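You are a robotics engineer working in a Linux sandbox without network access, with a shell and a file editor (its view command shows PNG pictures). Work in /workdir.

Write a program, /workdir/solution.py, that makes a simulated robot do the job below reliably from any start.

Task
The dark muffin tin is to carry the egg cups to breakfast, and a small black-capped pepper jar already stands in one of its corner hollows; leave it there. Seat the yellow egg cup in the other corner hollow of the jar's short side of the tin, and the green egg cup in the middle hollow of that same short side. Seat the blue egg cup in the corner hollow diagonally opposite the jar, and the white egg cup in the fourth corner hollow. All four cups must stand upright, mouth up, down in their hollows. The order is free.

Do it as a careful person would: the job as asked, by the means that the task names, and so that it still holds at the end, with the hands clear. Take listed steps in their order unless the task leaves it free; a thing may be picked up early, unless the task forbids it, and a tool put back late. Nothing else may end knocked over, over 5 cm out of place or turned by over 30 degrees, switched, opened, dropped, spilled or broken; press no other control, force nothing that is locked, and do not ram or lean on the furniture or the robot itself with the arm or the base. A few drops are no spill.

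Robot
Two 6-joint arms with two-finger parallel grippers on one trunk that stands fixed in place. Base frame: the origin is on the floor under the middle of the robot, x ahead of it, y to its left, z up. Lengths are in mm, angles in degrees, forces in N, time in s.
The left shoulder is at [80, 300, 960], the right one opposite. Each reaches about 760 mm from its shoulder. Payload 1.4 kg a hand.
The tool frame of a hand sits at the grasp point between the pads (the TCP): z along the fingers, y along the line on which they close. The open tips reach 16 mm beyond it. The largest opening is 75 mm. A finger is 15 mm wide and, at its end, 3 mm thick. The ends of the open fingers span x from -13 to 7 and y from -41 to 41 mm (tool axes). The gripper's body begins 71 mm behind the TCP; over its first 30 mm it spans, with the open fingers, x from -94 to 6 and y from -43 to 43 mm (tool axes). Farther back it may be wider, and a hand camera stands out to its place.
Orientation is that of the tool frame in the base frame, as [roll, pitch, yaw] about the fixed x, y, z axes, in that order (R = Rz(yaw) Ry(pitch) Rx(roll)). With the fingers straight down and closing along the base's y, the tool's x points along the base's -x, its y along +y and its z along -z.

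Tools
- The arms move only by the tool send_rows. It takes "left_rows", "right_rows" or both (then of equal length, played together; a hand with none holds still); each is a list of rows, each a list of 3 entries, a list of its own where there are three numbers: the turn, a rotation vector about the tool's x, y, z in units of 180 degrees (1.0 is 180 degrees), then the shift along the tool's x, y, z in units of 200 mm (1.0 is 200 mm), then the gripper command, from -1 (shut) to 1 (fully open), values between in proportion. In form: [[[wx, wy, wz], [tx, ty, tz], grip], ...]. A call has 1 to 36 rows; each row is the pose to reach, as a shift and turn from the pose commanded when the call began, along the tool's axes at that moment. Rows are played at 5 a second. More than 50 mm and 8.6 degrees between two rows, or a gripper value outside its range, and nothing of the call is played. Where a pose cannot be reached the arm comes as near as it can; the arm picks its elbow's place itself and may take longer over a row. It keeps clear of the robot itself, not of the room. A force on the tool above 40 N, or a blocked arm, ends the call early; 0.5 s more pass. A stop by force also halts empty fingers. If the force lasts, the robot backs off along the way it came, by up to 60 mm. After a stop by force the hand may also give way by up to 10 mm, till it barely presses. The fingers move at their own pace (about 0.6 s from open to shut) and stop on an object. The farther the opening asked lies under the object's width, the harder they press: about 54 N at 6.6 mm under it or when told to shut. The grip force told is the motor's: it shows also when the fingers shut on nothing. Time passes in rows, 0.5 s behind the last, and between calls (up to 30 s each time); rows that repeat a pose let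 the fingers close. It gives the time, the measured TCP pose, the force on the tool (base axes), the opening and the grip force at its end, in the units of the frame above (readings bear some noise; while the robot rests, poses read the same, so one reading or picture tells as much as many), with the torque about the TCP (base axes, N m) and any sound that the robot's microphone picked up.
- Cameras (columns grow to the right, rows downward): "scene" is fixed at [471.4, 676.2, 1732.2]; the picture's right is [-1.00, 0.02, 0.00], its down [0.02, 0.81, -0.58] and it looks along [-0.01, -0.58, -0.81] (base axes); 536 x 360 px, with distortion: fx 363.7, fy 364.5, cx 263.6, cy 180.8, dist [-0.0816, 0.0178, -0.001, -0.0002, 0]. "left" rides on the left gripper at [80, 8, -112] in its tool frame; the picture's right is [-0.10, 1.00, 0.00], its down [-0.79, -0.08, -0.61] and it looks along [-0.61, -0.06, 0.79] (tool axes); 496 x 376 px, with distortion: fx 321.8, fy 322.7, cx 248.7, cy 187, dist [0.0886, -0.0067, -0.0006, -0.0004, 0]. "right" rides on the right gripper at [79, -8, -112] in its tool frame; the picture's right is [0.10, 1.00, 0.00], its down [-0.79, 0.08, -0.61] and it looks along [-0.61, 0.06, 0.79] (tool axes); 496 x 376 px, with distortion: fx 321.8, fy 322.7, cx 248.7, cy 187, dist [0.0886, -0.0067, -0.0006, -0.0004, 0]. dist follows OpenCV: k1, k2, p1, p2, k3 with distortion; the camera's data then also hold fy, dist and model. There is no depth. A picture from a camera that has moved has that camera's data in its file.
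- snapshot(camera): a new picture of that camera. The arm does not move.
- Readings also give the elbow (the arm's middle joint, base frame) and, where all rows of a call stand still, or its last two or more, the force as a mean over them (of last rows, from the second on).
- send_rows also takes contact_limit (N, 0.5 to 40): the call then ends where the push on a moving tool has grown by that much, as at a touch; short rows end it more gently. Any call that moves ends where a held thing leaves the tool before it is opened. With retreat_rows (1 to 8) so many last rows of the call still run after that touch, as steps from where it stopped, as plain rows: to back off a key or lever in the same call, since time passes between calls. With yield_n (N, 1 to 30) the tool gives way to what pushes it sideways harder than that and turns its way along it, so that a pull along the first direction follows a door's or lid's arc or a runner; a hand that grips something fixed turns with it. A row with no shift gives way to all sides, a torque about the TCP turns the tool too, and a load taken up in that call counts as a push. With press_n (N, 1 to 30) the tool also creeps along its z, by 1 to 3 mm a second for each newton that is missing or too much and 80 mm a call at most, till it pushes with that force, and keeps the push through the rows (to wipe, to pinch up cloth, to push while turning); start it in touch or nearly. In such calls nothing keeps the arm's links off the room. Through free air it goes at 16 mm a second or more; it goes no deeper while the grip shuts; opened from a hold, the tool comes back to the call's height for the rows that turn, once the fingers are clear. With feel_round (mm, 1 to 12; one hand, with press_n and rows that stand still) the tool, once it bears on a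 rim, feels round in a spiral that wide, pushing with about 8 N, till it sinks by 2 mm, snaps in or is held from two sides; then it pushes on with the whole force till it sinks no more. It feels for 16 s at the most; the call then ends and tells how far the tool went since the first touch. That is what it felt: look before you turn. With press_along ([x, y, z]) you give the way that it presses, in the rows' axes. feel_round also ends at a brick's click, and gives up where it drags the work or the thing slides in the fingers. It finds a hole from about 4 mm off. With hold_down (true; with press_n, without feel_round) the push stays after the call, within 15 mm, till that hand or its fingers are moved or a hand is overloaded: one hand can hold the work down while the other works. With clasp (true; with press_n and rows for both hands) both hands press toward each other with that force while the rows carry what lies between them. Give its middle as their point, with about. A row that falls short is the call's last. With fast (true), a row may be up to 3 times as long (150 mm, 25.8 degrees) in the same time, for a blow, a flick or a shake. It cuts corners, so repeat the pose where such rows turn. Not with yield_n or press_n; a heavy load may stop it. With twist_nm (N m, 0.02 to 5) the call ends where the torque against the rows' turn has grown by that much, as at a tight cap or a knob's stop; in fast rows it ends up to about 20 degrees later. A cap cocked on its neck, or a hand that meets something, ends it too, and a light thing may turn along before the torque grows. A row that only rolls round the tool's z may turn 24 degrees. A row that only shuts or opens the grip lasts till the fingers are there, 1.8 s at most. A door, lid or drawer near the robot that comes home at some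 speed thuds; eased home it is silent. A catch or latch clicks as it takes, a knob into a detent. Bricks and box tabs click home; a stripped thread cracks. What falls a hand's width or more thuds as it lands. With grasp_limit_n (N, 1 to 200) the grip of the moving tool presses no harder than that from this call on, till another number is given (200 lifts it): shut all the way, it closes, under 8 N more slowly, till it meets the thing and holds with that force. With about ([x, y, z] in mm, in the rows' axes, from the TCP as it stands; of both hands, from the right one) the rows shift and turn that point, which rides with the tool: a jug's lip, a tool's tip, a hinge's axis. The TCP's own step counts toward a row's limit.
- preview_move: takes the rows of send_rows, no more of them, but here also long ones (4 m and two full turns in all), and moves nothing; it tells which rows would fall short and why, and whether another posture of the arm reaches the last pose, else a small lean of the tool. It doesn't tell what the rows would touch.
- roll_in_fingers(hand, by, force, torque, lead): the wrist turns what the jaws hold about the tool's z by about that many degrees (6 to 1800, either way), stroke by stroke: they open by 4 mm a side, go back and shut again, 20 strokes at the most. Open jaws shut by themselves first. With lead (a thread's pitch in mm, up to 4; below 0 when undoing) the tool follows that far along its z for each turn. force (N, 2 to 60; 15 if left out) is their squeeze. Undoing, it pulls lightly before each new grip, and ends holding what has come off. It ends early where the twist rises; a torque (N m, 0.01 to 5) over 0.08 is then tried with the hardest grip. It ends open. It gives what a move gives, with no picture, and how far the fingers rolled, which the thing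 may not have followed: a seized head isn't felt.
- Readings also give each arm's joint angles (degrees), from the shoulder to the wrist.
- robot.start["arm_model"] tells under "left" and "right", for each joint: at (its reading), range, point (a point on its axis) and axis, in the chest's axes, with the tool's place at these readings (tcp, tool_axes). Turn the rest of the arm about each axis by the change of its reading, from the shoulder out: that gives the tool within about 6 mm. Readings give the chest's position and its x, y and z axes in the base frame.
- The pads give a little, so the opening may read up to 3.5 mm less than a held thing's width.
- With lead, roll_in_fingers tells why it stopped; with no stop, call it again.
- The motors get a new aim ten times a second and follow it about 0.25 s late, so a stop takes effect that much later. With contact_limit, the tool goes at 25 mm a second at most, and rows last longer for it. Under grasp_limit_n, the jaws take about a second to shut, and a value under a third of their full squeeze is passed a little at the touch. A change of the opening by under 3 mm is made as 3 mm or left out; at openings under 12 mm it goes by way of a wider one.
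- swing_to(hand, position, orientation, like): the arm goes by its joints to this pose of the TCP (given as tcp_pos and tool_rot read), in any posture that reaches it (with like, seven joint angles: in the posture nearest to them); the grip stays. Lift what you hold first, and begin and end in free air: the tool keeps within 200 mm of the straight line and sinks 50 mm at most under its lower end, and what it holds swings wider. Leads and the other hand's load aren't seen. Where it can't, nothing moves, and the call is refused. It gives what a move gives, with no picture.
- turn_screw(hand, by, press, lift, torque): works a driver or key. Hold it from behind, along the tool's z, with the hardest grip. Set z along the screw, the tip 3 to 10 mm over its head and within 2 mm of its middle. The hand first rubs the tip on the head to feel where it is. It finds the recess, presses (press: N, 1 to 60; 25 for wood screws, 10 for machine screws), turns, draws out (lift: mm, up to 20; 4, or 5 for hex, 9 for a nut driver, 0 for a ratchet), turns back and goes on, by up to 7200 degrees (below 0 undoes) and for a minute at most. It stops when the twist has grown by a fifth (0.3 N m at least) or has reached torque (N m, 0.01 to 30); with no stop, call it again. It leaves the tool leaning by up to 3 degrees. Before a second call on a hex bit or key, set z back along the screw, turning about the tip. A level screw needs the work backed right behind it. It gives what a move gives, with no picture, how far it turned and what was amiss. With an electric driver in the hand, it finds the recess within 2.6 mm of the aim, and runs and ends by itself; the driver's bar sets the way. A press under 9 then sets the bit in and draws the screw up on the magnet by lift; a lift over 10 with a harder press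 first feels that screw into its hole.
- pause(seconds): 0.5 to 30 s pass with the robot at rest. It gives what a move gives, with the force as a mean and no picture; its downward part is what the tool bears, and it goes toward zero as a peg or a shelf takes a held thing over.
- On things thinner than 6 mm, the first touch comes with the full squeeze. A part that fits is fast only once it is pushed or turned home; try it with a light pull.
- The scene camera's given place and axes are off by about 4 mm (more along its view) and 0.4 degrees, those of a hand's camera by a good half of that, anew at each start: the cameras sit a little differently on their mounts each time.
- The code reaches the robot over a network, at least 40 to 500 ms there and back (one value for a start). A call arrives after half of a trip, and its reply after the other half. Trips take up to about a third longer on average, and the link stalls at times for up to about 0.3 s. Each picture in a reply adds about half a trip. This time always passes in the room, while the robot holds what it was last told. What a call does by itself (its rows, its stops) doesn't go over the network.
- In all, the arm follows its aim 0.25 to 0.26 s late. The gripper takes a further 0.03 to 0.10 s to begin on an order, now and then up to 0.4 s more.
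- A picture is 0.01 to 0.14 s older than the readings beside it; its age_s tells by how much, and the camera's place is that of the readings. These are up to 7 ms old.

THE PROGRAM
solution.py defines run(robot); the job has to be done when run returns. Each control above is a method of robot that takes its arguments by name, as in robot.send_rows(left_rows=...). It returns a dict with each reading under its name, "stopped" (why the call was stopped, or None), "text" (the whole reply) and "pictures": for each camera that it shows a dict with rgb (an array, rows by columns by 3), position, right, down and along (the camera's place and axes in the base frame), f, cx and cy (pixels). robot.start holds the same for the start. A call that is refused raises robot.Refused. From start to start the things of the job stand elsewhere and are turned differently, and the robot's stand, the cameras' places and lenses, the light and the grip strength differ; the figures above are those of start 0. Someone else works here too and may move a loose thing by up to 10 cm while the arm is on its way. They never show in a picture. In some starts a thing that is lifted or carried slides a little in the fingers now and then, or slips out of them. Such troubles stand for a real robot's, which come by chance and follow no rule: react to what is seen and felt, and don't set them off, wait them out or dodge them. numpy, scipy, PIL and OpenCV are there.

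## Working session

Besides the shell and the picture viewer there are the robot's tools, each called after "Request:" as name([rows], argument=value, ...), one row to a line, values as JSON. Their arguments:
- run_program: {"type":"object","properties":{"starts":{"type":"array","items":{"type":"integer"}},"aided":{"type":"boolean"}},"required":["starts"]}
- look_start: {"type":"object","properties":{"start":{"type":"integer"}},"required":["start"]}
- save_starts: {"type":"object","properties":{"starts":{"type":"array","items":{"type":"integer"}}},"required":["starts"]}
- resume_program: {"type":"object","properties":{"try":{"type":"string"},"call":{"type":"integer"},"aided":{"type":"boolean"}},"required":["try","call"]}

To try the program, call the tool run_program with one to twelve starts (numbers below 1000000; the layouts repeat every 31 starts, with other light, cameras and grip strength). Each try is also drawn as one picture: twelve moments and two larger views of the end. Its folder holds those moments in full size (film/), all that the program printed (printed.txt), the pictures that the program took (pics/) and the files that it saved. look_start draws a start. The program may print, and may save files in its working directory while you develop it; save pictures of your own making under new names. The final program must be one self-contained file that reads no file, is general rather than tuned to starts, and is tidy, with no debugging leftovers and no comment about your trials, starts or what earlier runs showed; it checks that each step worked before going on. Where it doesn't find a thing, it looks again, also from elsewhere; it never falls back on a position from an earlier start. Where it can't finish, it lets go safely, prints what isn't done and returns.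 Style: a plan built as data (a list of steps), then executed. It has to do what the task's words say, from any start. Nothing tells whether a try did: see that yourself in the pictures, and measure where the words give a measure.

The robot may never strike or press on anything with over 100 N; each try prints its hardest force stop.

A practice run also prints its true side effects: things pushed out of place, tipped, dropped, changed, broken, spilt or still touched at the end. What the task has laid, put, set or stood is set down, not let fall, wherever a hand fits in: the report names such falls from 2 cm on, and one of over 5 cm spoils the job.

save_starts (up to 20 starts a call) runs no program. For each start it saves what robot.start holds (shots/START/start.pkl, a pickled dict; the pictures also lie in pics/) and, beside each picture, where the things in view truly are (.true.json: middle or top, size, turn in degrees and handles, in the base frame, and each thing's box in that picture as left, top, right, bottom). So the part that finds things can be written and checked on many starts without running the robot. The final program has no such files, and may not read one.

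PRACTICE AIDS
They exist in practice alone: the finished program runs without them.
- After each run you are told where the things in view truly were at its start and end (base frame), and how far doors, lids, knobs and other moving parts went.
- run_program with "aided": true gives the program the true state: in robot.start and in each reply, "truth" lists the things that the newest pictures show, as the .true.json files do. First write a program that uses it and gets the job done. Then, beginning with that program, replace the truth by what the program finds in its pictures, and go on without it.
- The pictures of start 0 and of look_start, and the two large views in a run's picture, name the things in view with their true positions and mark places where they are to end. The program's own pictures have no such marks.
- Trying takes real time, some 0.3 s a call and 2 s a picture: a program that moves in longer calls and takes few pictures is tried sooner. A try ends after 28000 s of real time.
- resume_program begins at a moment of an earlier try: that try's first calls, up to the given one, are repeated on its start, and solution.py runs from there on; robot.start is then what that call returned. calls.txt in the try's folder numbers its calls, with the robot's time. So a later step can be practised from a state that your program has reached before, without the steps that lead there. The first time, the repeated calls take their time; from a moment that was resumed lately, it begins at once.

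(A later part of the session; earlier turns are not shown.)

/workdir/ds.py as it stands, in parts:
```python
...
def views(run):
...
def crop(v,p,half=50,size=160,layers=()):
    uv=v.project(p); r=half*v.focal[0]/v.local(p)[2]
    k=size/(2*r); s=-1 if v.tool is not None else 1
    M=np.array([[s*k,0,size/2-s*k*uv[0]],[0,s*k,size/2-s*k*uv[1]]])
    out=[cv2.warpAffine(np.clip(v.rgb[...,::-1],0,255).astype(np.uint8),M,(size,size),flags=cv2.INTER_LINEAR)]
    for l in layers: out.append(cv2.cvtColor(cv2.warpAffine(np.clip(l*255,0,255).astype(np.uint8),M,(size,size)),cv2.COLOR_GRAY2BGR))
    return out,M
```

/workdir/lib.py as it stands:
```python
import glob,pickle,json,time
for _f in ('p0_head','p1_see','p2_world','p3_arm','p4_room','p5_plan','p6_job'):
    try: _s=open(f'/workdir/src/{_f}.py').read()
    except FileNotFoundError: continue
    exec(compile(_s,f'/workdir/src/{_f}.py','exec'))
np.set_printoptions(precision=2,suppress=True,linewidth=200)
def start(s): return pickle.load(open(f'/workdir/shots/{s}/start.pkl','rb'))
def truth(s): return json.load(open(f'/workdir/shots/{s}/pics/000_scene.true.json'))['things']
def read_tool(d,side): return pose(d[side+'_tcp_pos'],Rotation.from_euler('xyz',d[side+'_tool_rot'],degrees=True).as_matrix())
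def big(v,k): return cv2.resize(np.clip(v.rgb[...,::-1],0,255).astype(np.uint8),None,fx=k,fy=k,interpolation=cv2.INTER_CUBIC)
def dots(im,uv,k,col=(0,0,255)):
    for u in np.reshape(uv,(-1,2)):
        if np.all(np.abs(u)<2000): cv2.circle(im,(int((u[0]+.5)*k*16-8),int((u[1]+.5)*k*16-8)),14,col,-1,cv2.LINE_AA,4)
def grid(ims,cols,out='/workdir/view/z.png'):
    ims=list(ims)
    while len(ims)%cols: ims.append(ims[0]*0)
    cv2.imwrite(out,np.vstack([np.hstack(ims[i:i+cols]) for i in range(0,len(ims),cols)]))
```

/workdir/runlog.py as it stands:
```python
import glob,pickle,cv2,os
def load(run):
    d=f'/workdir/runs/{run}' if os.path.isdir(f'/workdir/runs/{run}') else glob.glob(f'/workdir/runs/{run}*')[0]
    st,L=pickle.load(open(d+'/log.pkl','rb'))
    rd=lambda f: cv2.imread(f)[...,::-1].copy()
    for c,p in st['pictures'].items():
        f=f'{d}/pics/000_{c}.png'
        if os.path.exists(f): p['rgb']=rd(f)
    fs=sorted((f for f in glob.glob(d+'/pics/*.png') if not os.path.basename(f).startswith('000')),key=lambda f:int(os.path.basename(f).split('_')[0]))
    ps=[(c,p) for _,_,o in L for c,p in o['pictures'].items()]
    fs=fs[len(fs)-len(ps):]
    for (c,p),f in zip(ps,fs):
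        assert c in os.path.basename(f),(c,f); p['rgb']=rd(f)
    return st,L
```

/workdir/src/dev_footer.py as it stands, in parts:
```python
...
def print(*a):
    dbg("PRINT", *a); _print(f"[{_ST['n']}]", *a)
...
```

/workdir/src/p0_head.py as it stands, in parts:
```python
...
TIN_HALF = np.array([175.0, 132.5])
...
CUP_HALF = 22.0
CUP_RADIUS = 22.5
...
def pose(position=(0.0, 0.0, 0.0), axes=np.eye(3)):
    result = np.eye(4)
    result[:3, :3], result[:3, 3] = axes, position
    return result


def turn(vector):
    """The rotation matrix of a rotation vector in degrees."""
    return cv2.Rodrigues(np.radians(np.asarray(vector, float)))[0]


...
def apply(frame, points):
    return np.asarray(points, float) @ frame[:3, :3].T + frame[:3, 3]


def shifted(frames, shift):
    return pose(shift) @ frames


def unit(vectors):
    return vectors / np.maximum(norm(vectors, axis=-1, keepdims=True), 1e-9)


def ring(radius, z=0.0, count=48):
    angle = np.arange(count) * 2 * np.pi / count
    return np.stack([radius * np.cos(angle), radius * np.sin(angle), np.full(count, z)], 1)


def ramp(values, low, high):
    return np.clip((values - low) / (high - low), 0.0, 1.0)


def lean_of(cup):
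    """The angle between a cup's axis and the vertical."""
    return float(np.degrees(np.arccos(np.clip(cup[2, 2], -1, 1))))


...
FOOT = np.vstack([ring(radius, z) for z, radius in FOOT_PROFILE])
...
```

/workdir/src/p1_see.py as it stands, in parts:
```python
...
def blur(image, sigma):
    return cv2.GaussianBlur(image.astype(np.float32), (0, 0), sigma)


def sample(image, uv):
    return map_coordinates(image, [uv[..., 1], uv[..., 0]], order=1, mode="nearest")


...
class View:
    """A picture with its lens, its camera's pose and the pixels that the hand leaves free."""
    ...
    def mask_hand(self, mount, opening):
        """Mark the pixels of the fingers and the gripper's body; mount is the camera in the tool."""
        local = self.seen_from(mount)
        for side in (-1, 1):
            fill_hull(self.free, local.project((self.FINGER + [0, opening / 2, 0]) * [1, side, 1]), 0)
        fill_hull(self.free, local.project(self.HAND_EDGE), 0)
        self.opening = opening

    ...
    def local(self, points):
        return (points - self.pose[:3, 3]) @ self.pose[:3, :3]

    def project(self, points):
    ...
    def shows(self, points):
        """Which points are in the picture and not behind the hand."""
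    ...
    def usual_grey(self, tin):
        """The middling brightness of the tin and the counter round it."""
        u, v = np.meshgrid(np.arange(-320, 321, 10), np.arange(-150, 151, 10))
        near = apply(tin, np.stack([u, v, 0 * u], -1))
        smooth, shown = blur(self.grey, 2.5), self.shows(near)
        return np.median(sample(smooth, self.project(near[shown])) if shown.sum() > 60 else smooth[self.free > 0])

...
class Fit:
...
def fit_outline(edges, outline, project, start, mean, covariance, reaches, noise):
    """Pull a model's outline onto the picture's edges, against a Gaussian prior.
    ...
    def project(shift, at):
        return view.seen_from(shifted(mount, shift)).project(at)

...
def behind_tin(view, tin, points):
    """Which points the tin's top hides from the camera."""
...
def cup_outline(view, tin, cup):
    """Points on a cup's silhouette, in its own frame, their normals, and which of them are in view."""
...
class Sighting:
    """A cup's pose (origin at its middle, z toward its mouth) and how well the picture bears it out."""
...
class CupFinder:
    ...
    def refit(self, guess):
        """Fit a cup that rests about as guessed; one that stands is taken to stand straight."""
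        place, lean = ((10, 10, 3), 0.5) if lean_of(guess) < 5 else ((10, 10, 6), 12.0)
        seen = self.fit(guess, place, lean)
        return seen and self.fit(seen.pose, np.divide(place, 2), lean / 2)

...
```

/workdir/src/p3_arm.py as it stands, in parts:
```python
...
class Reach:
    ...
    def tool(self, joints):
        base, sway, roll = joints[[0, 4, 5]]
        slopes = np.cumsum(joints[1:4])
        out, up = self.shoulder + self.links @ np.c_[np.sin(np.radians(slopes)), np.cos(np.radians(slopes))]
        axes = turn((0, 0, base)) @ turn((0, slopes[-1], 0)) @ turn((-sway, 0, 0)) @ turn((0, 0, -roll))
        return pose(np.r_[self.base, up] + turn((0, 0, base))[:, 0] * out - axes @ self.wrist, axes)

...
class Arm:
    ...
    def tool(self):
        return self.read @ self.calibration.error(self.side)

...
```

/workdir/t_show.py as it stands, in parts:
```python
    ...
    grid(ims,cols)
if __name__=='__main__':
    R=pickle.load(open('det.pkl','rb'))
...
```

View /workdir/view/z.png

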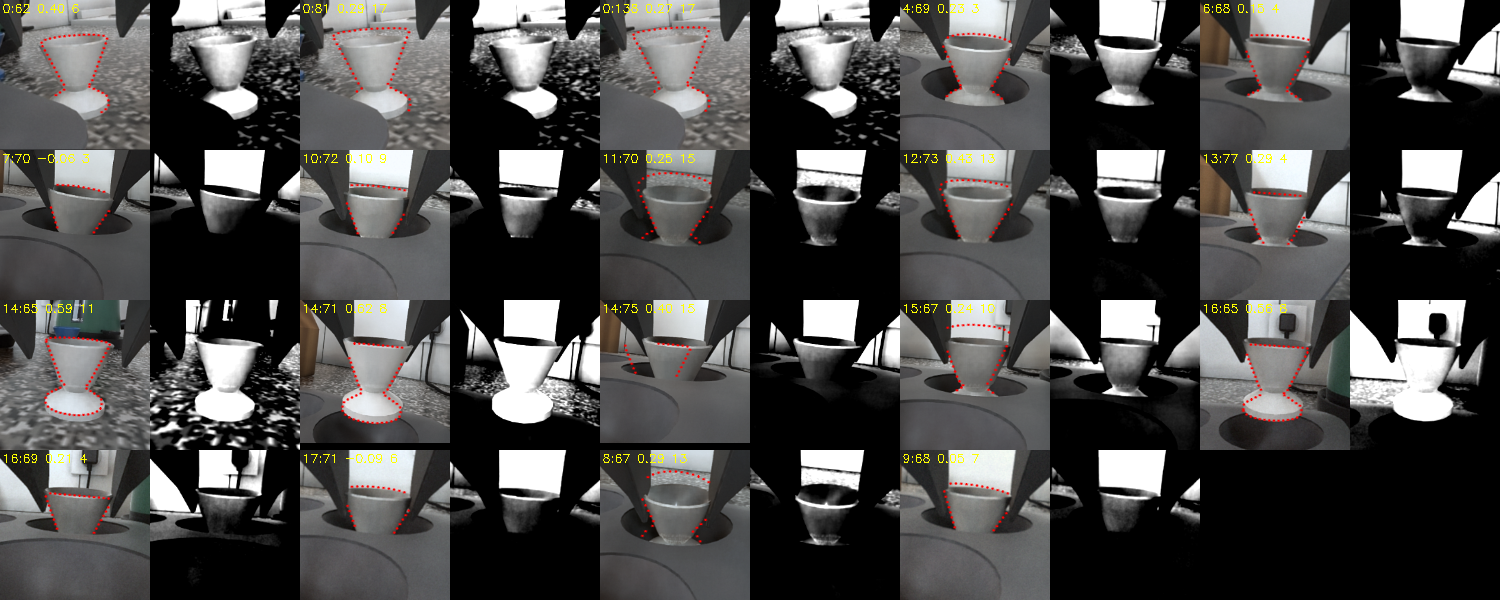

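```bash
cd /workdir && cat > t_w.py <<'EOF'
from t_det import *
R=pickle.load(open('det.pkl','rb'))
sel=[r for r in R if r['vis']>.3 and r['kind']!='scene']
sel=[sel[i] for i in np.random.default_rng(1).choice(len(sel),21,replace=False)]
ims=[]
for run in sorted({r['run'] for r in sel}):
    for n,cam,v,d,t in views(run):
        for r in sel:
            if (r['run'],r['n'])!=(run,n): continue
            g=blur(np.log(v.grey+10),1.0); m=np.hypot(*np.gradient(g))
            noise=np.percentile(m,20)
            smooth=cv2.morphologyEx(ramp(m,0.035,0.015).astype(np.float32),cv2.MORPH_OPEN,np.ones((5,5)))
            fing=np.median(v.grey[v.free==0]); us=v.usual_grey(d['tin'])
            L,M=crop(v,r['p'],55,150,[m/0.06,smooth])
            cv2.putText(L[0],f"{run[9:]}:{n} f{fing:.0f} u{us:.0f} c{sample(blur(v.grey,3),v.project(r['p'][None]+[0,0,6]))[0]:.0f}",(2,12),0,.38,(0,255,255),1);cv2.putText(L[1],f"{noise:.4f}",(2,12),0,.38,(0,255,255),1); ims+=L
grid(ims,9)
EOF
python3 t_w.py
```

```text
Traceback (most recent call last):
  File "/workdir/t_w.py", line 1, in <module>
    from t_det import *
  File "/workdir/t_det.py", line 4, in <module>
    colours=sys.argv[1].split(','); pat=sys.argv[2:] or ['008','009']
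            ~~~~~~~~^^^
IndexError: list index out of range
```

View /workdir/view/z.png

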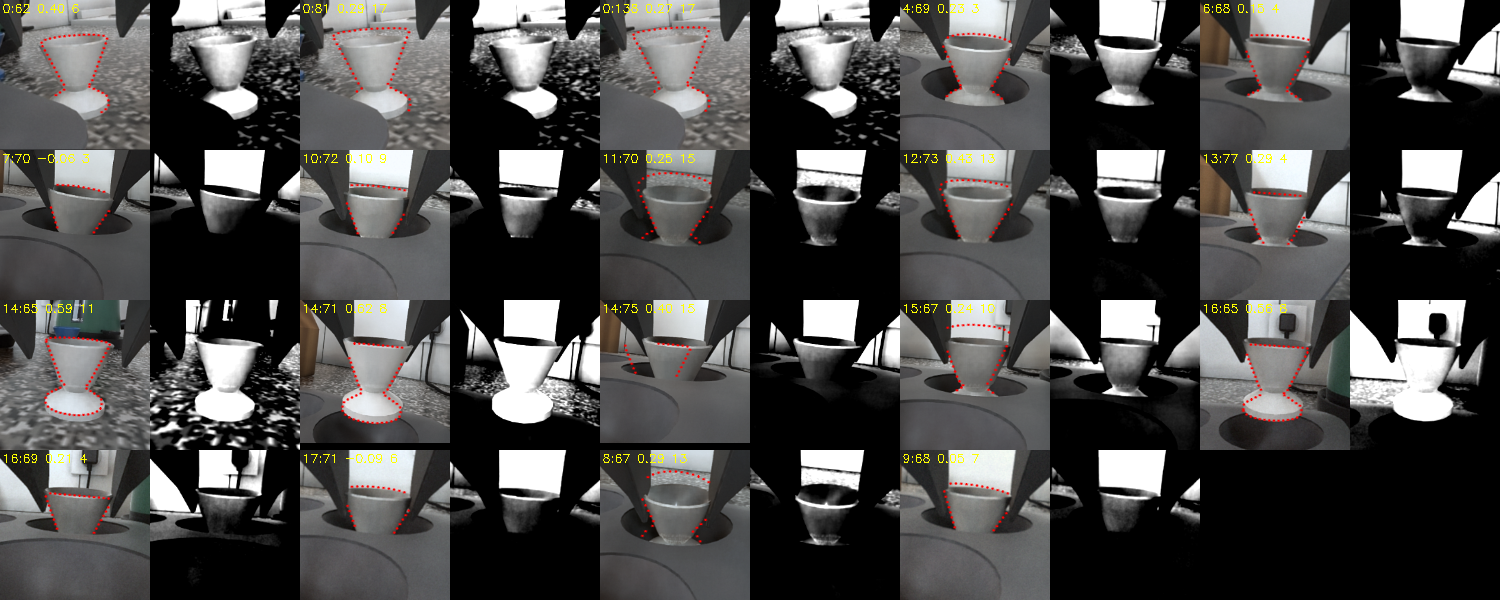

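```bash
cd /workdir && python3 t_w.py white
```

```text
(no output)
```

View /workdir/view/z.png

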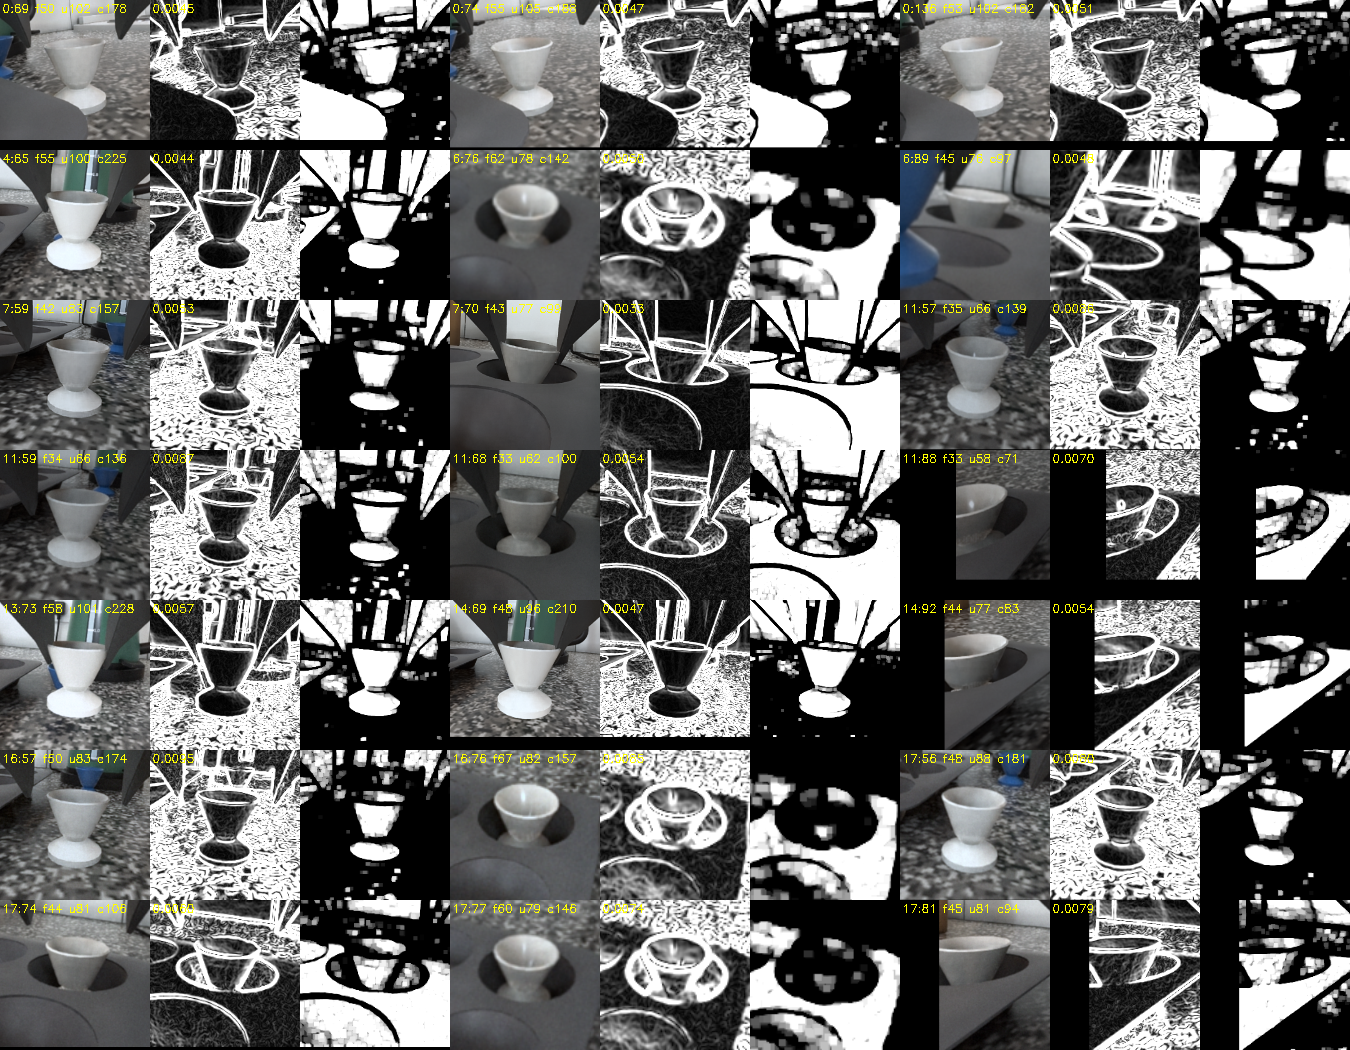

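```bash
cd /workdir && cat > mkcache.py <<'EOF'
from ds import *
import sys
out=[]
for run in sorted(os.path.basename(r) for q in sys.argv[2:] for r in glob.glob(f'runs/{q}*')):
    st,L=runlog.load(run)
    for n,cam,v,d,t in views(run):
        c=sys.argv[1]
        if c not in t or cam=='scene': continue
        p=t[c]['at']; dist=v.local(p)[2]
        if t[c]['tilt']>8 or dist<100 or dist>330 or not v.shows(p[None]+[0,0,10])[0]: continue
        out.append(dict(run=run,n=n,pic=L[n-1][2]['pictures'][cam],d=d,t=t))
pickle.dump(out,open(f'cache_{c}.pkl','wb')); print(len(out))
EOF
python3 mkcache.py white 008 009
cat > t_w.py <<'EOF'
from ds import *
import sys, multiprocessing as mp
C=pickle.load(open('cache_white.pkl','rb'))
PAR=dict(step=0.03,rev=0.7,off=4.,c0=0.06,c1=0.02,b0=0.9,b1=1.3,gate=0.3,rim=1,ero=7,acr=1.0)
for a in sys.argv[1:]:
    if '=' in a: k,x=a.split('='); PAR[k]=float(x)
def mk(e):
    d=e['d']; v=View(e['pic']); v.mask_hand(d['mount'],d['opening']); v.pose=d['pose']; v.tool=d['tool']; return v
class Contours(Edges):
    def __init__(self, view):
        super().__init__(np.log(view.grey+10), PAR['step'])
        slope=np.hypot(self.down,self.across)*PAR['step']
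        self.calm=cv2.morphologyEx(ramp(slope,PAR['c0'],PAR['c1']),cv2.MORPH_OPEN,np.ones((3,3)))
    def strength(self, uv, normals):
        along=super().strength(uv,normals); across=super().strength(uv,normals[...,::-1]*[1,-1])
        return (np.maximum(along,-PAR['rev']*along)-PAR['acr']*np.abs(across))*(PAR['gate']+(1-PAR['gate'])*sample(self.calm,uv-PAR['off']*normals))
def near_rim(view,tin,cup):
    pts=ring(22.0,CUP_HALF,40); eye=apply(inv(cup),view.pose[:3,3])
    keep=(unit(pts[:,:2])@unit(eye[:2])>0.3)&(eye[2]>CUP_HALF+4)
    pts=pts[keep]; P=apply(cup,pts); uv=view.project(P)
    tg=unit(view.project(apply(cup,pts+0.01*np.cross([0,0,1],pts)))-uv); nn=tg[:,::-1]*[1,-1]
    nn*=np.sign(((view.project(apply(cup,pts+[0,0,1]))-uv)*nn).sum(1))[:,None]
    return pts,nn,view.shows(P)&~behind_tin(view,tin,P)
class W(CupFinder):
    def __init__(self,view,tin):
        self.view,self.tin=view,tin
        self.edges=Contours(view)
        hue, sat, val = np.moveaxis(cv2.cvtColor(blur(view.rgb, 0.7), cv2.COLOR_RGB2HSV), 2, 0)
        us=view.usual_grey(tin)
        self.pale=ramp(val,PAR['b0']*us,PAR['b1']*us)*ramp(sat,.4,.25)
        self.likeness=(self.pale*self.edges.calm).astype(np.float32)
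        self.outside=cv2.erode(self.likeness,np.ones((int(PAR['ero']),)*2))
    def outline(self,cup):
        a=cup_outline(self.view,self.tin,cup)
        if PAR['rim']: a=[np.concatenate(x) for x in zip(a,near_rim(self.view,self.tin,cup))]
        return a
    def fit(self, guess, place_spread, lean_spread):
        view = self.view
        spread = np.r_[place_spread, lean_spread, lean_spread]
        def placed(values): return shifted(guess @ pose(axes=turn((values[3], values[4], 0))), values[:3])
        def outline(values):
            points, normals, shown = self.outline(placed(values)); return points[shown], normals[shown]
        if view.local(guess[:3, 3])[2] < 60: return None
        start = np.r_[self._best_shift(guess, np.asarray(place_spread, float)), 0, 0]
        size = CUP_RADIUS * view.focal[0] / view.local(guess[:3, 3] + start[:3])[2]
        reaches = [max(2.0, share * size) for share in (0.15,0.12, 0.1, 0.07, 0.04, 0.04)]
        fit = fit_outline(self.edges, outline, lambda values, at: view.project(apply(placed(values), at)), start, np.zeros(5), np.diag(spread ** 2), reaches, 1.5)
        if fit is None: return None
        cup = placed(fit.values)
        points, normals, shown = self.outline(cup)
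        if shown.sum() < 12: return None
        uv, step = view.project(apply(cup, points[shown])), normals[shown] * max(1.5, 0.12 * size)
        s=Sighting(cup,0,float(shown.mean())); s.inside=sample(self.likeness,uv-step).mean(); s.pale=sample(self.pale,uv-step).mean(); s.support=fit.support; s.calm=sample(self.edges.calm,uv-step).mean()
        s.score=float(fit.support*ramp(s.inside,0.05,0.3))
        return s
    def _best_shift(self, guess, spread):
        view = self.view
        points, normals, sh = self.outline(guess)
        sight = unit(guess[:3, 3] - view.pose[:3, 3])
        across = unit(np.cross(sight, view.pose[:3, 1]))
        plane = np.stack([across, np.cross(sight, across)])
        seen = plane @ np.diag(spread ** 2) @ plane.T
        steps = np.array(list(itertools.product(np.linspace(-2.5, 2.5, 25), repeat=2)))
        shifts = steps @ np.linalg.cholesky(seen).T @ inv(seen) @ plane @ np.diag(spread ** 2)
        edge = apply(guess, points[::2]); nn=normals[::2]
        score = -0.01 * (steps ** 2).sum(1)
        at=edge+shifts[:,None]; shown = view.shows(at) & ~behind_tin(view, self.tin, at.reshape(-1, 3)).reshape(at.shape[:2]); uv=view.project(at)
        st=np.max([self.edges.strength(uv+o*nn,nn) for o in (-2,0,2)],0)
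        score+=np.where(shown,np.clip(st,0,1),0.4).mean(1)
        at=apply(guess,self.CORE)+shifts[:,None]; shown = view.shows(at) & ~behind_tin(view, self.tin, at.reshape(-1, 3)).reshape(at.shape[:2])
        score+=0.5*np.where(shown,sample(self.likeness,view.project(at)),0.4).mean(1)
        return shifts[score.argmax()]
def one(i):
    e=C[i]; d=e['d']; v=mk(e); rng=np.random.default_rng(i); p=e['t']['white']['at']; held=d.get('load')=='white'
    cup=pose(p); f=W(v,d['tin'])
    g=shifted(cup,np.r_[rng.normal(0,2.5,2),rng.normal(0,2)*held])
    s=f.fit(g,(4,4,4),8.) if held else f.refit(g)
    pitch=np.degrees(np.arccos(-v.tool[2,2])); intin=np.all(np.abs(apply(inv(d['tin']),p)[:2])<TIN_HALF)
    kind=('held'+('low' if p[2]<945 else '')) if held else ('far' if v.local(p)[2]>215 and pitch<40 else 'near')+('tin' if intin else '')
    fs=[]
    if not held:
        for k in range(3):
            a=rng.uniform(0,7); s2=f.refit(shifted(cup,rng.uniform(45,100)*np.array([np.cos(a),np.sin(a),0])))
            if s2 and s2.in_view>.3 and norm(s2.pose[:3,3]-p)>12: fs.append((s2.score,s2.support,s2.inside,s2.pose))
    return dict(i=i,kind=kind,score=s.score if s else 0,vis=s.in_view if s else 0,err=norm(s.pose[:3,3]-p) if s else 99,lean=lean_of(s.pose) if s else 0,pose=s.pose if s else g,p=p,support=s.support if s else 0,inside=s.inside if s else 0,false=max([x[0] for x in fs],default=0),fp=max(fs,key=lambda x:x[0])[3] if fs else None)
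if __name__=='__main__':
    with mp.Pool(2) as P: R=P.map(one,range(len(C)))
    for k in ['far','near','held','heldlow','fartin','neartin']:
        X=[r for r in R if r['kind']==k and r['vis']>.3]
        q=lambda key,ps: ' '.join(f'{x:.2f}' for x in np.percentile([r[key] for r in X],ps))
        print(f'{k:8} n{len(X):3} score {q("score",[0,5,25,50])} | sup {q("support",[0,50])} ins {q("inside",[0,50])} | err {q("err",[50,90,100])} lean {q("lean",[50,100])}| false {q("false",[50,90,100])}')
    for a in sys.argv[1:]:
        if a.startswith('r['):
            ims=[]; fp='false' in a
            for r in [r for r in R if r['vis']>.3 and eval(a)][:40]:
                e=C[r['i']]; v=mk(e); f=W(v,e['d']['tin']); P=r['fp'] if fp else r['pose']; L,M=crop(v,P[:3,3],50,150); pts,_,sh=f.outline(P)
                for u in v.project(apply(P,pts[sh]))[::2]:
                    u=M@np.r_[u,1]; cv2.circle(L[0],(int(u[0]*16),int(u[1]*16)),10,(0,0,255),-1,cv2.LINE_AA,4)
                cv2.putText(L[0],f"{e['run'][9:]}:{e['n']} {r['false' if fp else 'score']:.2f} {r['err']:.0f}",(2,12),0,.4,(0,255,255),1); ims+=L
            grid(ims,10)
EOF
time python3 t_w.py "r['err']>5 or r['score']<.6"
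```

```text
181
far      n 10 score 0.85 0.89 0.95 0.95 | sup 0.94 0.95 ins 0.28 0.38 | err 2.93 4.10 4.59 lean 0.13 0.17| false 0.22 0.36 0.41
near     n 56 score 0.58 0.74 0.78 0.88 | sup 0.58 0.88 ins 0.66 0.76 | err 2.77 7.87 12.00 lean 0.34 0.62| false 0.33 0.46 0.78
held     n 26 score 0.75 0.78 0.82 0.84 | sup 0.75 0.84 ins 0.76 0.83 | err 1.60 3.96 5.17 lean 1.08 7.25| false 0.00 0.00 0.00
heldlow  n 25 score 0.77 0.78 0.81 0.84 | sup 0.77 0.84 ins 0.38 0.55 | err 2.99 4.39 5.19 lean 1.61 7.22| false 0.00 0.00 0.00
fartin   n 21 score 0.27 0.62 0.93 0.94 | sup 0.82 0.96 ins 0.12 0.36 | err 4.77 6.54 15.90 lean 0.17 0.49| false 0.21 0.33 0.48
neartin  n 38 score 0.30 0.63 0.86 0.91 | sup 0.63 0.91 ins 0.16 0.57 | err 5.11 7.11 13.66 lean 0.46 0.63| false 0.40 0.56 0.84
real	0m48.058s
user	1m26.877s
sys	0m5.990s
```

View /workdir/view/z.png

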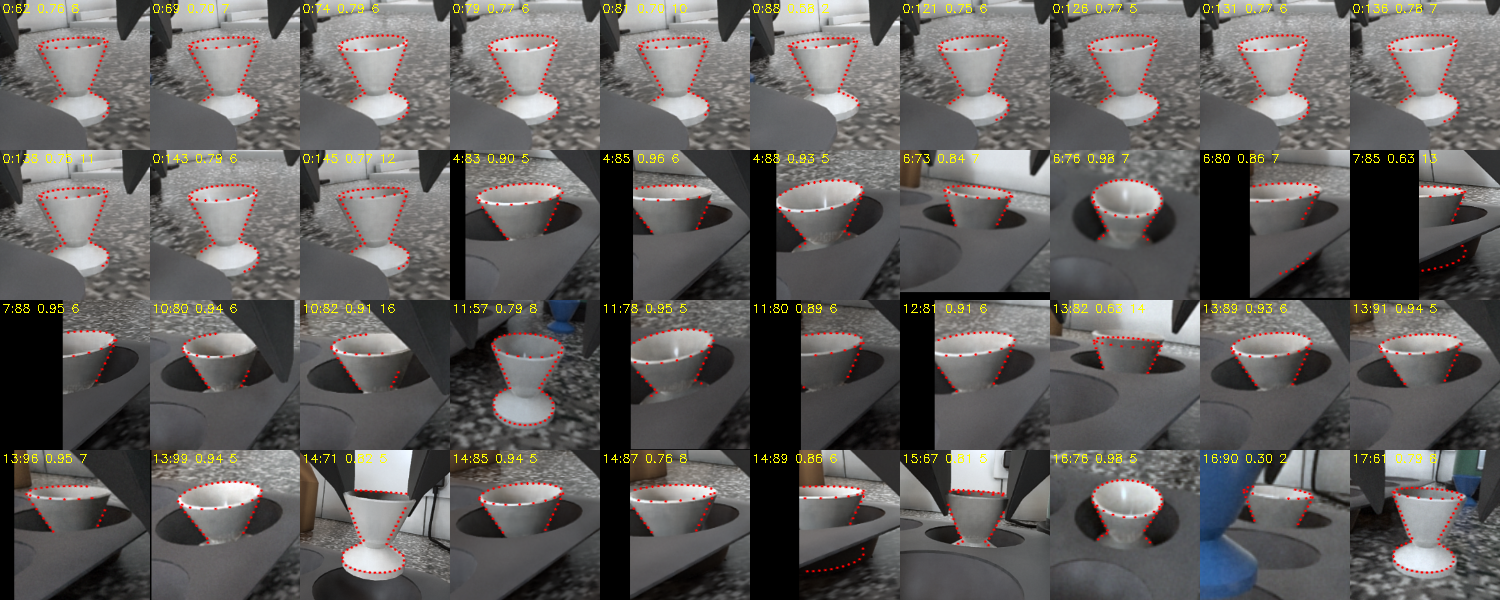

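```bash
cd /workdir && python3 - <<'EOF'
s=open('t_w.py').read()
s=s.replace("def mk(e):","import lib\nif PAR.get('foot',1): lib.FOOT=FOOT[48:]\ndef mk(e):")
s=s.replace("for k in range(3):","for k in range(int(PAR.get('nf',0))):")
open('t_w.py','w').write(s)
EOF
for o in "" "off=6" "gate=1" "off=6 rev=0.5 gate=0.5" "off=6 rim=0"; do echo "== $o"; python3 t_w.py $o | cut -c1-112; done
```

```text
== 
far      n 10 score 0.94 0.95 0.96 0.98 | sup 0.94 0.98 ins 0.35 0.46 | err 2.75 6.02 8.13 lean 0.10 0.20| false
near     n 56 score 0.63 0.75 0.81 0.87 | sup 0.63 0.87 ins 0.77 0.84 | err 4.10 8.41 9.88 lean 0.38 0.65| false
held     n 26 score 0.56 0.69 0.75 0.80 | sup 0.56 0.80 ins 0.64 0.82 | err 4.11 8.54 9.89 lean 1.22 7.89| false
heldlow  n 25 score 0.72 0.79 0.82 0.86 | sup 0.72 0.86 ins 0.36 0.55 | err 2.81 4.21 10.48 lean 1.85 7.49| fals
fartin   n 21 score 0.27 0.61 0.91 0.96 | sup 0.87 0.96 ins 0.12 0.36 | err 4.49 6.68 15.96 lean 0.19 0.49| fals
neartin  n 38 score 0.30 0.63 0.87 0.91 | sup 0.58 0.91 ins 0.16 0.57 | err 4.96 8.90 17.95 lean 0.45 0.63| fals
== off=6
far      n 10 score 0.95 0.95 0.96 0.97 | sup 0.95 0.97 ins 0.33 0.42 | err 3.96 7.26 8.93 lean 0.10 0.15| false
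near     n 56 score 0.69 0.77 0.82 0.87 | sup 0.69 0.87 ins 0.76 0.83 | err 3.89 7.70 9.58 lean 0.28 0.58| false
held     n 26 score 0.62 0.67 0.73 0.82 | sup 0.62 0.82 ins 0.64 0.81 | err 4.83 8.80 10.14 lean 1.27 7.77| fals
heldlow  n 25 score 0.76 0.78 0.82 0.87 | sup 0.76 0.87 ins 0.38 0.55 | err 3.55 4.52 5.20 lean 2.77 7.57| false
fartin   n 21 score 0.27 0.65 0.92 0.96 | sup 0.89 0.96 ins 0.12 0.35 | err 5.05 7.57 14.99 lean 0.17 0.34| fals
neartin  n 39 score 0.34 0.58 0.84 0.91 | sup 0.45 0.91 ins 0.18 0.56 | err 5.33 8.61 18.51 lean 0.27 0.67| fals
== gate=1
far      n 10 score 0.96 0.97 0.99 0.99 | sup 0.96 0.99 ins 0.33 0.42 | err 3.82 6.93 9.35 lean 0.08 0.17| false
near     n 56 score 0.67 0.79 0.83 0.89 | sup 0.67 0.89 ins 0.63 0.82 | err 3.80 7.08 8.72 lean 0.31 0.66| false
held     n 26 score 0.61 0.69 0.77 0.82 | sup 0.61 0.82 ins 0.64 0.81 | err 5.06 8.88 10.11 lean 1.40 7.74| fals
heldlow  n 25 score 0.79 0.80 0.85 0.89 | sup 0.79 0.89 ins 0.34 0.52 | err 3.41 5.84 8.51 lean 3.23 7.96| false
fartin   n 21 score 0.22 0.68 0.94 0.96 | sup 0.89 0.96 ins 0.11 0.36 | err 5.29 8.78 13.42 lean 0.20 0.43| fals
neartin  n 38 score 0.41 0.72 0.92 0.94 | sup 0.63 0.94 ins 0.19 0.55 | err 5.50 7.94 20.86 lean 0.30 0.58| fals
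== off=6 rev=0.5 gate=0.5
far      n 10 score 0.97 0.97 0.98 0.98 | sup 0.97 0.98 ins 0.33 0.42 | err 3.91 7.01 9.32 lean 0.10 0.16| false
near     n 56 score 0.68 0.76 0.83 0.88 | sup 0.68 0.88 ins 0.76 0.83 | err 3.87 7.77 9.74 lean 0.26 0.67| false
held     n 26 score 0.62 0.68 0.74 0.80 | sup 0.62 0.80 ins 0.65 0.81 | err 5.07 8.79 10.19 lean 1.33 7.81| fals
heldlow  n 25 score 0.77 0.79 0.82 0.87 | sup 0.77 0.87 ins 0.36 0.55 | err 2.90 5.10 7.65 lean 2.76 7.87| false
fartin   n 21 score 0.25 0.64 0.93 0.96 | sup 0.92 0.97 ins 0.12 0.35 | err 4.94 7.07 14.41 lean 0.11 0.25| fals
neartin  n 39 score 0.34 0.71 0.88 0.93 | sup 0.55 0.93 ins 0.18 0.56 | err 5.23 7.96 23.34 lean 0.25 0.54| fals
== off=6 rim=0
far      n 10 score 0.99 0.99 0.99 0.99 | sup 0.99 0.99 ins 0.37 0.46 | err 3.85 5.34 9.28 lean 0.09 0.16| false
near     n 56 score 0.72 0.78 0.85 0.89 | sup 0.72 0.89 ins 0.79 0.87 | err 3.87 7.72 9.08 lean 0.19 0.60| false
held     n 26 score 0.67 0.68 0.77 0.86 | sup 0.67 0.86 ins 0.68 0.84 | err 2.82 5.38 7.50 lean 4.14 7.56| false
heldlow  n 25 score 0.79 0.81 0.86 0.90 | sup 0.79 0.90 ins 0.37 0.54 | err 3.04 4.56 5.29 lean 4.97 12.82| fals
fartin   n 21 score 0.38 0.83 0.94 0.97 | sup 0.83 0.97 ins 0.15 0.42 | err 4.14 5.95 15.01 lean 0.12 0.16| fals
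neartin  n 36 score 0.44 0.67 0.84 0.91 | sup 0.66 0.91 ins 0.22 0.60 | err 5.33 14.10 25.54 lean 0.09 0.21| fal
```

```bash
cd /workdir && python3 - <<'EOF'
s=open('t_w.py').read()
s=s.replace("return dict(i=i,","e3=(s.pose[:3,3]-p) if s else np.zeros(3); sg=unit(p-v.pose[:3,3])\n    return dict(depth=e3@sg,side=norm(e3-sg*(e3@sg)),i=i,")
s=s.replace("""sup {q("support",[0,50])} ins {q("inside",[0,50])} |""","""depth {q("depth",[5,50,95])} side {q("side",[50,100])} |""")
open('t_w.py','w').write(s)
EOF
for o in "foot=0" "foot=0 gate=1" "foot=0 gate=1 rev=0.4" "foot=0 gate=1 step=0.06 rev=0.5" "foot=0 gate=.6 off=6 acr=0.5"; do echo "== $o"; python3 t_w.py $o | cut -c1-118; done; python3 t_det.py blue 009_start1 | cut -c1-130
```

```text
== foot=0
far      n 10 score 0.85 0.89 0.95 0.95 | depth -1.59 1.97 3.74 side 1.30 3.60 | err 2.93 4.10 4.59 lean 0.13 0.17| fa
near     n 56 score 0.58 0.74 0.78 0.88 | depth -2.99 1.51 8.05 side 1.27 4.72 | err 2.77 7.87 12.00 lean 0.34 0.62| f
held     n 26 score 0.75 0.78 0.82 0.84 | depth -3.00 -0.99 3.55 side 1.10 3.51 | err 1.60 3.96 5.17 lean 1.08 7.25| f
heldlow  n 25 score 0.77 0.78 0.81 0.84 | depth -4.73 -1.42 2.81 side 0.69 2.05 | err 2.99 4.39 5.19 lean 1.61 7.22| f
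fartin   n 21 score 0.27 0.62 0.93 0.94 | depth -6.46 -3.74 3.80 side 0.59 3.41 | err 4.77 6.54 15.90 lean 0.17 0.49| 
neartin  n 38 score 0.30 0.63 0.86 0.91 | depth -6.63 -4.73 1.98 side 0.83 3.89 | err 5.11 7.11 13.66 lean 0.46 0.63| 
== foot=0 gate=1
far      n 10 score 0.78 0.86 0.98 0.99 | depth -3.53 -0.10 1.49 side 1.20 3.69 | err 1.53 3.75 5.32 lean 0.08 0.12| f
near     n 56 score 0.58 0.70 0.83 0.91 | depth -3.02 1.15 5.45 side 1.31 4.69 | err 2.82 5.42 12.08 lean 0.28 0.67| f
held     n 26 score 0.78 0.81 0.83 0.88 | depth -3.53 -1.30 2.12 side 0.87 3.52 | err 1.61 3.92 5.02 lean 1.07 7.89| f
heldlow  n 25 score 0.81 0.82 0.85 0.90 | depth -6.02 -3.35 1.80 side 0.70 1.99 | err 3.35 5.68 8.19 lean 3.19 7.57| f
fartin   n 21 score 0.21 0.68 0.93 0.95 | depth -8.44 -4.39 10.58 side 0.73 3.14 | err 5.24 9.27 13.25 lean 0.19 0.45|
neartin  n 38 score 0.23 0.57 0.89 0.94 | depth -7.54 -5.09 6.57 side 0.78 7.15 | err 5.72 7.69 16.66 lean 0.34 0.62| 
== foot=0 gate=1 rev=0.4
far      n 10 score 0.77 0.85 0.98 0.98 | depth -3.49 -0.12 1.54 side 1.18 3.69 | err 1.50 3.74 5.26 lean 0.08 0.13| f
near     n 56 score 0.69 0.74 0.83 0.90 | depth -2.45 1.68 8.84 side 1.30 4.67 | err 2.89 7.65 12.06 lean 0.22 0.72| f
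held     n 26 score 0.77 0.78 0.81 0.87 | depth -3.48 -1.27 2.09 side 1.00 3.62 | err 1.66 3.92 4.98 lean 0.93 7.97| f
heldlow  n 25 score 0.74 0.77 0.81 0.84 | depth -6.14 -2.74 2.02 side 0.70 2.09 | err 3.06 5.71 8.40 lean 2.56 8.12| f
fartin   n 21 score 0.23 0.54 0.92 0.96 | depth -7.63 -3.72 10.33 side 0.79 3.18 | err 5.01 8.86 13.48 lean 0.16 0.34|
neartin  n 39 score 0.40 0.60 0.85 0.92 | depth -7.25 -4.59 6.39 side 0.69 4.36 | err 5.41 7.61 22.20 lean 0.25 0.55| 
== foot=0 gate=1 step=0.06 rev=0.5
far      n 10 score 0.78 0.85 0.95 0.97 | depth -3.33 0.14 1.76 side 1.17 3.71 | err 1.61 3.53 5.24 lean 0.06 0.12| fa
near     n 56 score 0.52 0.54 0.74 0.86 | depth -3.50 0.92 5.30 side 1.27 3.76 | err 2.75 5.25 12.33 lean 0.22 0.68| f
held     n 26 score 0.62 0.66 0.78 0.83 | depth -3.56 -1.30 1.90 side 0.96 3.77 | err 1.65 3.87 4.48 lean 0.87 7.68| f
heldlow  n 25 score 0.72 0.73 0.78 0.82 | depth -7.74 -3.50 0.53 side 0.72 1.53 | err 3.61 6.36 12.51 lean 3.08 8.19| 
fartin   n 21 score 0.23 0.60 0.91 0.94 | depth -6.71 -4.18 8.53 side 0.68 3.43 | err 4.47 6.94 15.31 lean 0.13 0.23| 
neartin  n 38 score 0.23 0.45 0.81 0.88 | depth -8.79 -5.06 3.55 side 0.92 7.01 | err 5.39 7.85 16.90 lean 0.28 0.49| 
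== foot=0 gate=.6 off=6 acr=0.5
far      n 10 score 0.78 0.87 0.98 1.00 | depth -3.83 -0.42 1.40 side 1.19 3.68 | err 1.66 4.18 5.40 lean 0.07 0.18| f
near     n 56 score 0.69 0.75 0.84 0.91 | depth -3.58 0.91 7.02 side 1.36 4.14 | err 2.70 7.47 12.43 lean 0.32 0.65| f
held     n 26 score 0.82 0.83 0.86 0.89 | depth -3.52 -1.29 2.03 side 0.85 3.63 | err 1.63 3.94 4.89 lean 0.99 7.91| f
heldlow  n 25 score 0.80 0.82 0.87 0.92 | depth -5.59 -3.45 1.58 side 0.68 2.15 | err 3.51 5.38 7.16 lean 2.75 7.63| f
fartin   n 21 score 0.24 0.68 0.93 0.99 | depth -7.29 -4.06 8.07 side 0.71 3.10 | err 4.87 8.44 12.20 lean 0.16 0.41| 
neartin  n 38 score 0.39 0.67 0.92 0.96 | depth -7.51 -5.10 5.71 side 0.73 3.96 | err 5.59 7.34 14.77 lean 0.32 0.70| 
blue   scene    n   8 score(0,5,25,50) 0.98 0.98 0.98 0.99 | found 0.98 0.98 0.98 | err(50,90,100) 1.27 2.94 3.54 | false(50,90,10
blue   far      n   9 score(0,5,25,50) 0.95 0.95 0.96 0.98 | found 0.95 0.96 0.96 | err(50,90,100) 1.71 2.35 2.63 | false(50,90,10
blue   near     n  43 score(0,5,25,50) 0.00 0.29 0.92 0.98 | found 0.00 0.00 0.92 | err(50,90,100) 2.80 5.96 25.07 | false(50,90,1
blue   held     n  32 score(0,5,25,50) 0.36 0.55 0.88 0.97 | found 0.00 0.00 0.00 | err(50,90,100) 2.40 8.35 9.28 | false(50,90,10
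blue   fartin   n   9 score(0,5,25,50) 0.96 0.97 0.97 0.98 | found 0.96 0.97 0.97 | err(50,90,100) 1.41 1.78 1.80 | false(50,90,10
blue   neartin  n   8 score(0,5,25,50) 0.55 0.56 0.76 0.98 | found 0.00 0.19 0.76 | err(50,90,100) 1.51 2.79 2.82 | false(50,90,10
```

```bash
cd /workdir && python3 - <<'EOF'
s=open('t_w.py').read()
s=s.replace("super().__init__(np.log(view.grey+10), PAR['step'])","super().__init__(np.log(view.grey+10+PAR.get('lin',0))*(110+PAR.get('lin',0))/110, PAR['step'])")
s=s.replace("s.score=float(fit.support*ramp(s.inside,0.05,0.3))","s.score=float(fit.support*ramp(s.pale,0.2,0.6)*(1-PAR.get('wc',0)*ramp(s.calm,.6,.2)))")
s=s.replace("PAR=dict(","PAR=dict(foot=0,").replace("gate=0.3","gate=1.")
open('t_w.py','w').write(s)
EOF
for o in "lin=1000 nf=2" "lin=100 nf=2 wc=0.25" ; do echo "== $o"; python3 t_w.py $o ; done
```

```text
== lin=1000 nf=2
far      n 10 score 0.97 0.97 0.98 0.99 | depth -2.19 0.96 2.65 side 1.18 3.67 | err 1.86 4.10 4.27 lean 0.07 0.12| false 0.59 0.63 0.64
near     n 56 score 0.67 0.74 0.86 0.92 | depth -2.79 1.39 7.09 side 1.40 4.70 | err 3.04 6.70 12.57 lean 0.26 0.63| false 0.46 0.57 0.82
held     n 26 score 0.80 0.83 0.88 0.91 | depth -3.30 -1.03 3.32 side 1.01 3.64 | err 1.60 3.97 5.09 lean 1.03 7.25| false 0.00 0.00 0.00
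heldlow  n 25 score 0.63 0.67 0.85 0.89 | depth -5.46 -3.01 2.22 side 0.77 2.32 | err 3.17 4.69 7.59 lean 3.00 7.75| false 0.00 0.00 0.00
fartin   n 21 score 0.88 0.91 0.96 0.98 | depth -5.52 -2.82 8.34 side 0.67 3.52 | err 3.57 7.02 16.32 lean 0.15 0.36| false 0.46 0.65 0.71
neartin  n 38 score 0.46 0.70 0.90 0.93 | depth -6.09 -3.80 9.50 side 0.71 7.14 | err 4.68 7.69 16.94 lean 0.27 0.69| false 0.50 0.62 0.79
== lin=100 nf=2 wc=0.25
far      n 10 score 0.74 0.75 0.77 0.80 | depth -3.03 0.44 2.13 side 1.19 3.68 | err 1.55 3.66 4.89 lean 0.07 0.12| false 0.43 0.49 0.51
near     n 56 score 0.62 0.73 0.85 0.91 | depth -2.92 1.51 7.29 side 1.41 4.69 | err 3.00 6.44 12.30 lean 0.28 0.67| false 0.38 0.48 0.83
held     n 26 score 0.82 0.83 0.86 0.89 | depth -3.39 -1.11 2.17 side 0.88 3.68 | err 1.58 3.78 4.74 lean 1.08 7.93| false 0.00 0.00 0.00
heldlow  n 25 score 0.61 0.66 0.82 0.88 | depth -5.66 -3.00 1.87 side 0.72 2.24 | err 3.14 5.07 7.84 lean 3.15 7.81| false 0.00 0.00 0.00
fartin   n 21 score 0.73 0.76 0.80 0.81 | depth -7.15 -3.73 8.74 side 0.64 3.41 | err 4.40 7.68 15.46 lean 0.16 0.38| false 0.37 0.51 0.53
neartin  n 39 score 0.41 0.59 0.85 0.93 | depth -6.59 -4.32 6.96 side 0.82 7.14 | err 4.98 7.21 16.67 lean 0.33 0.67| false 0.39 0.53 0.59
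```

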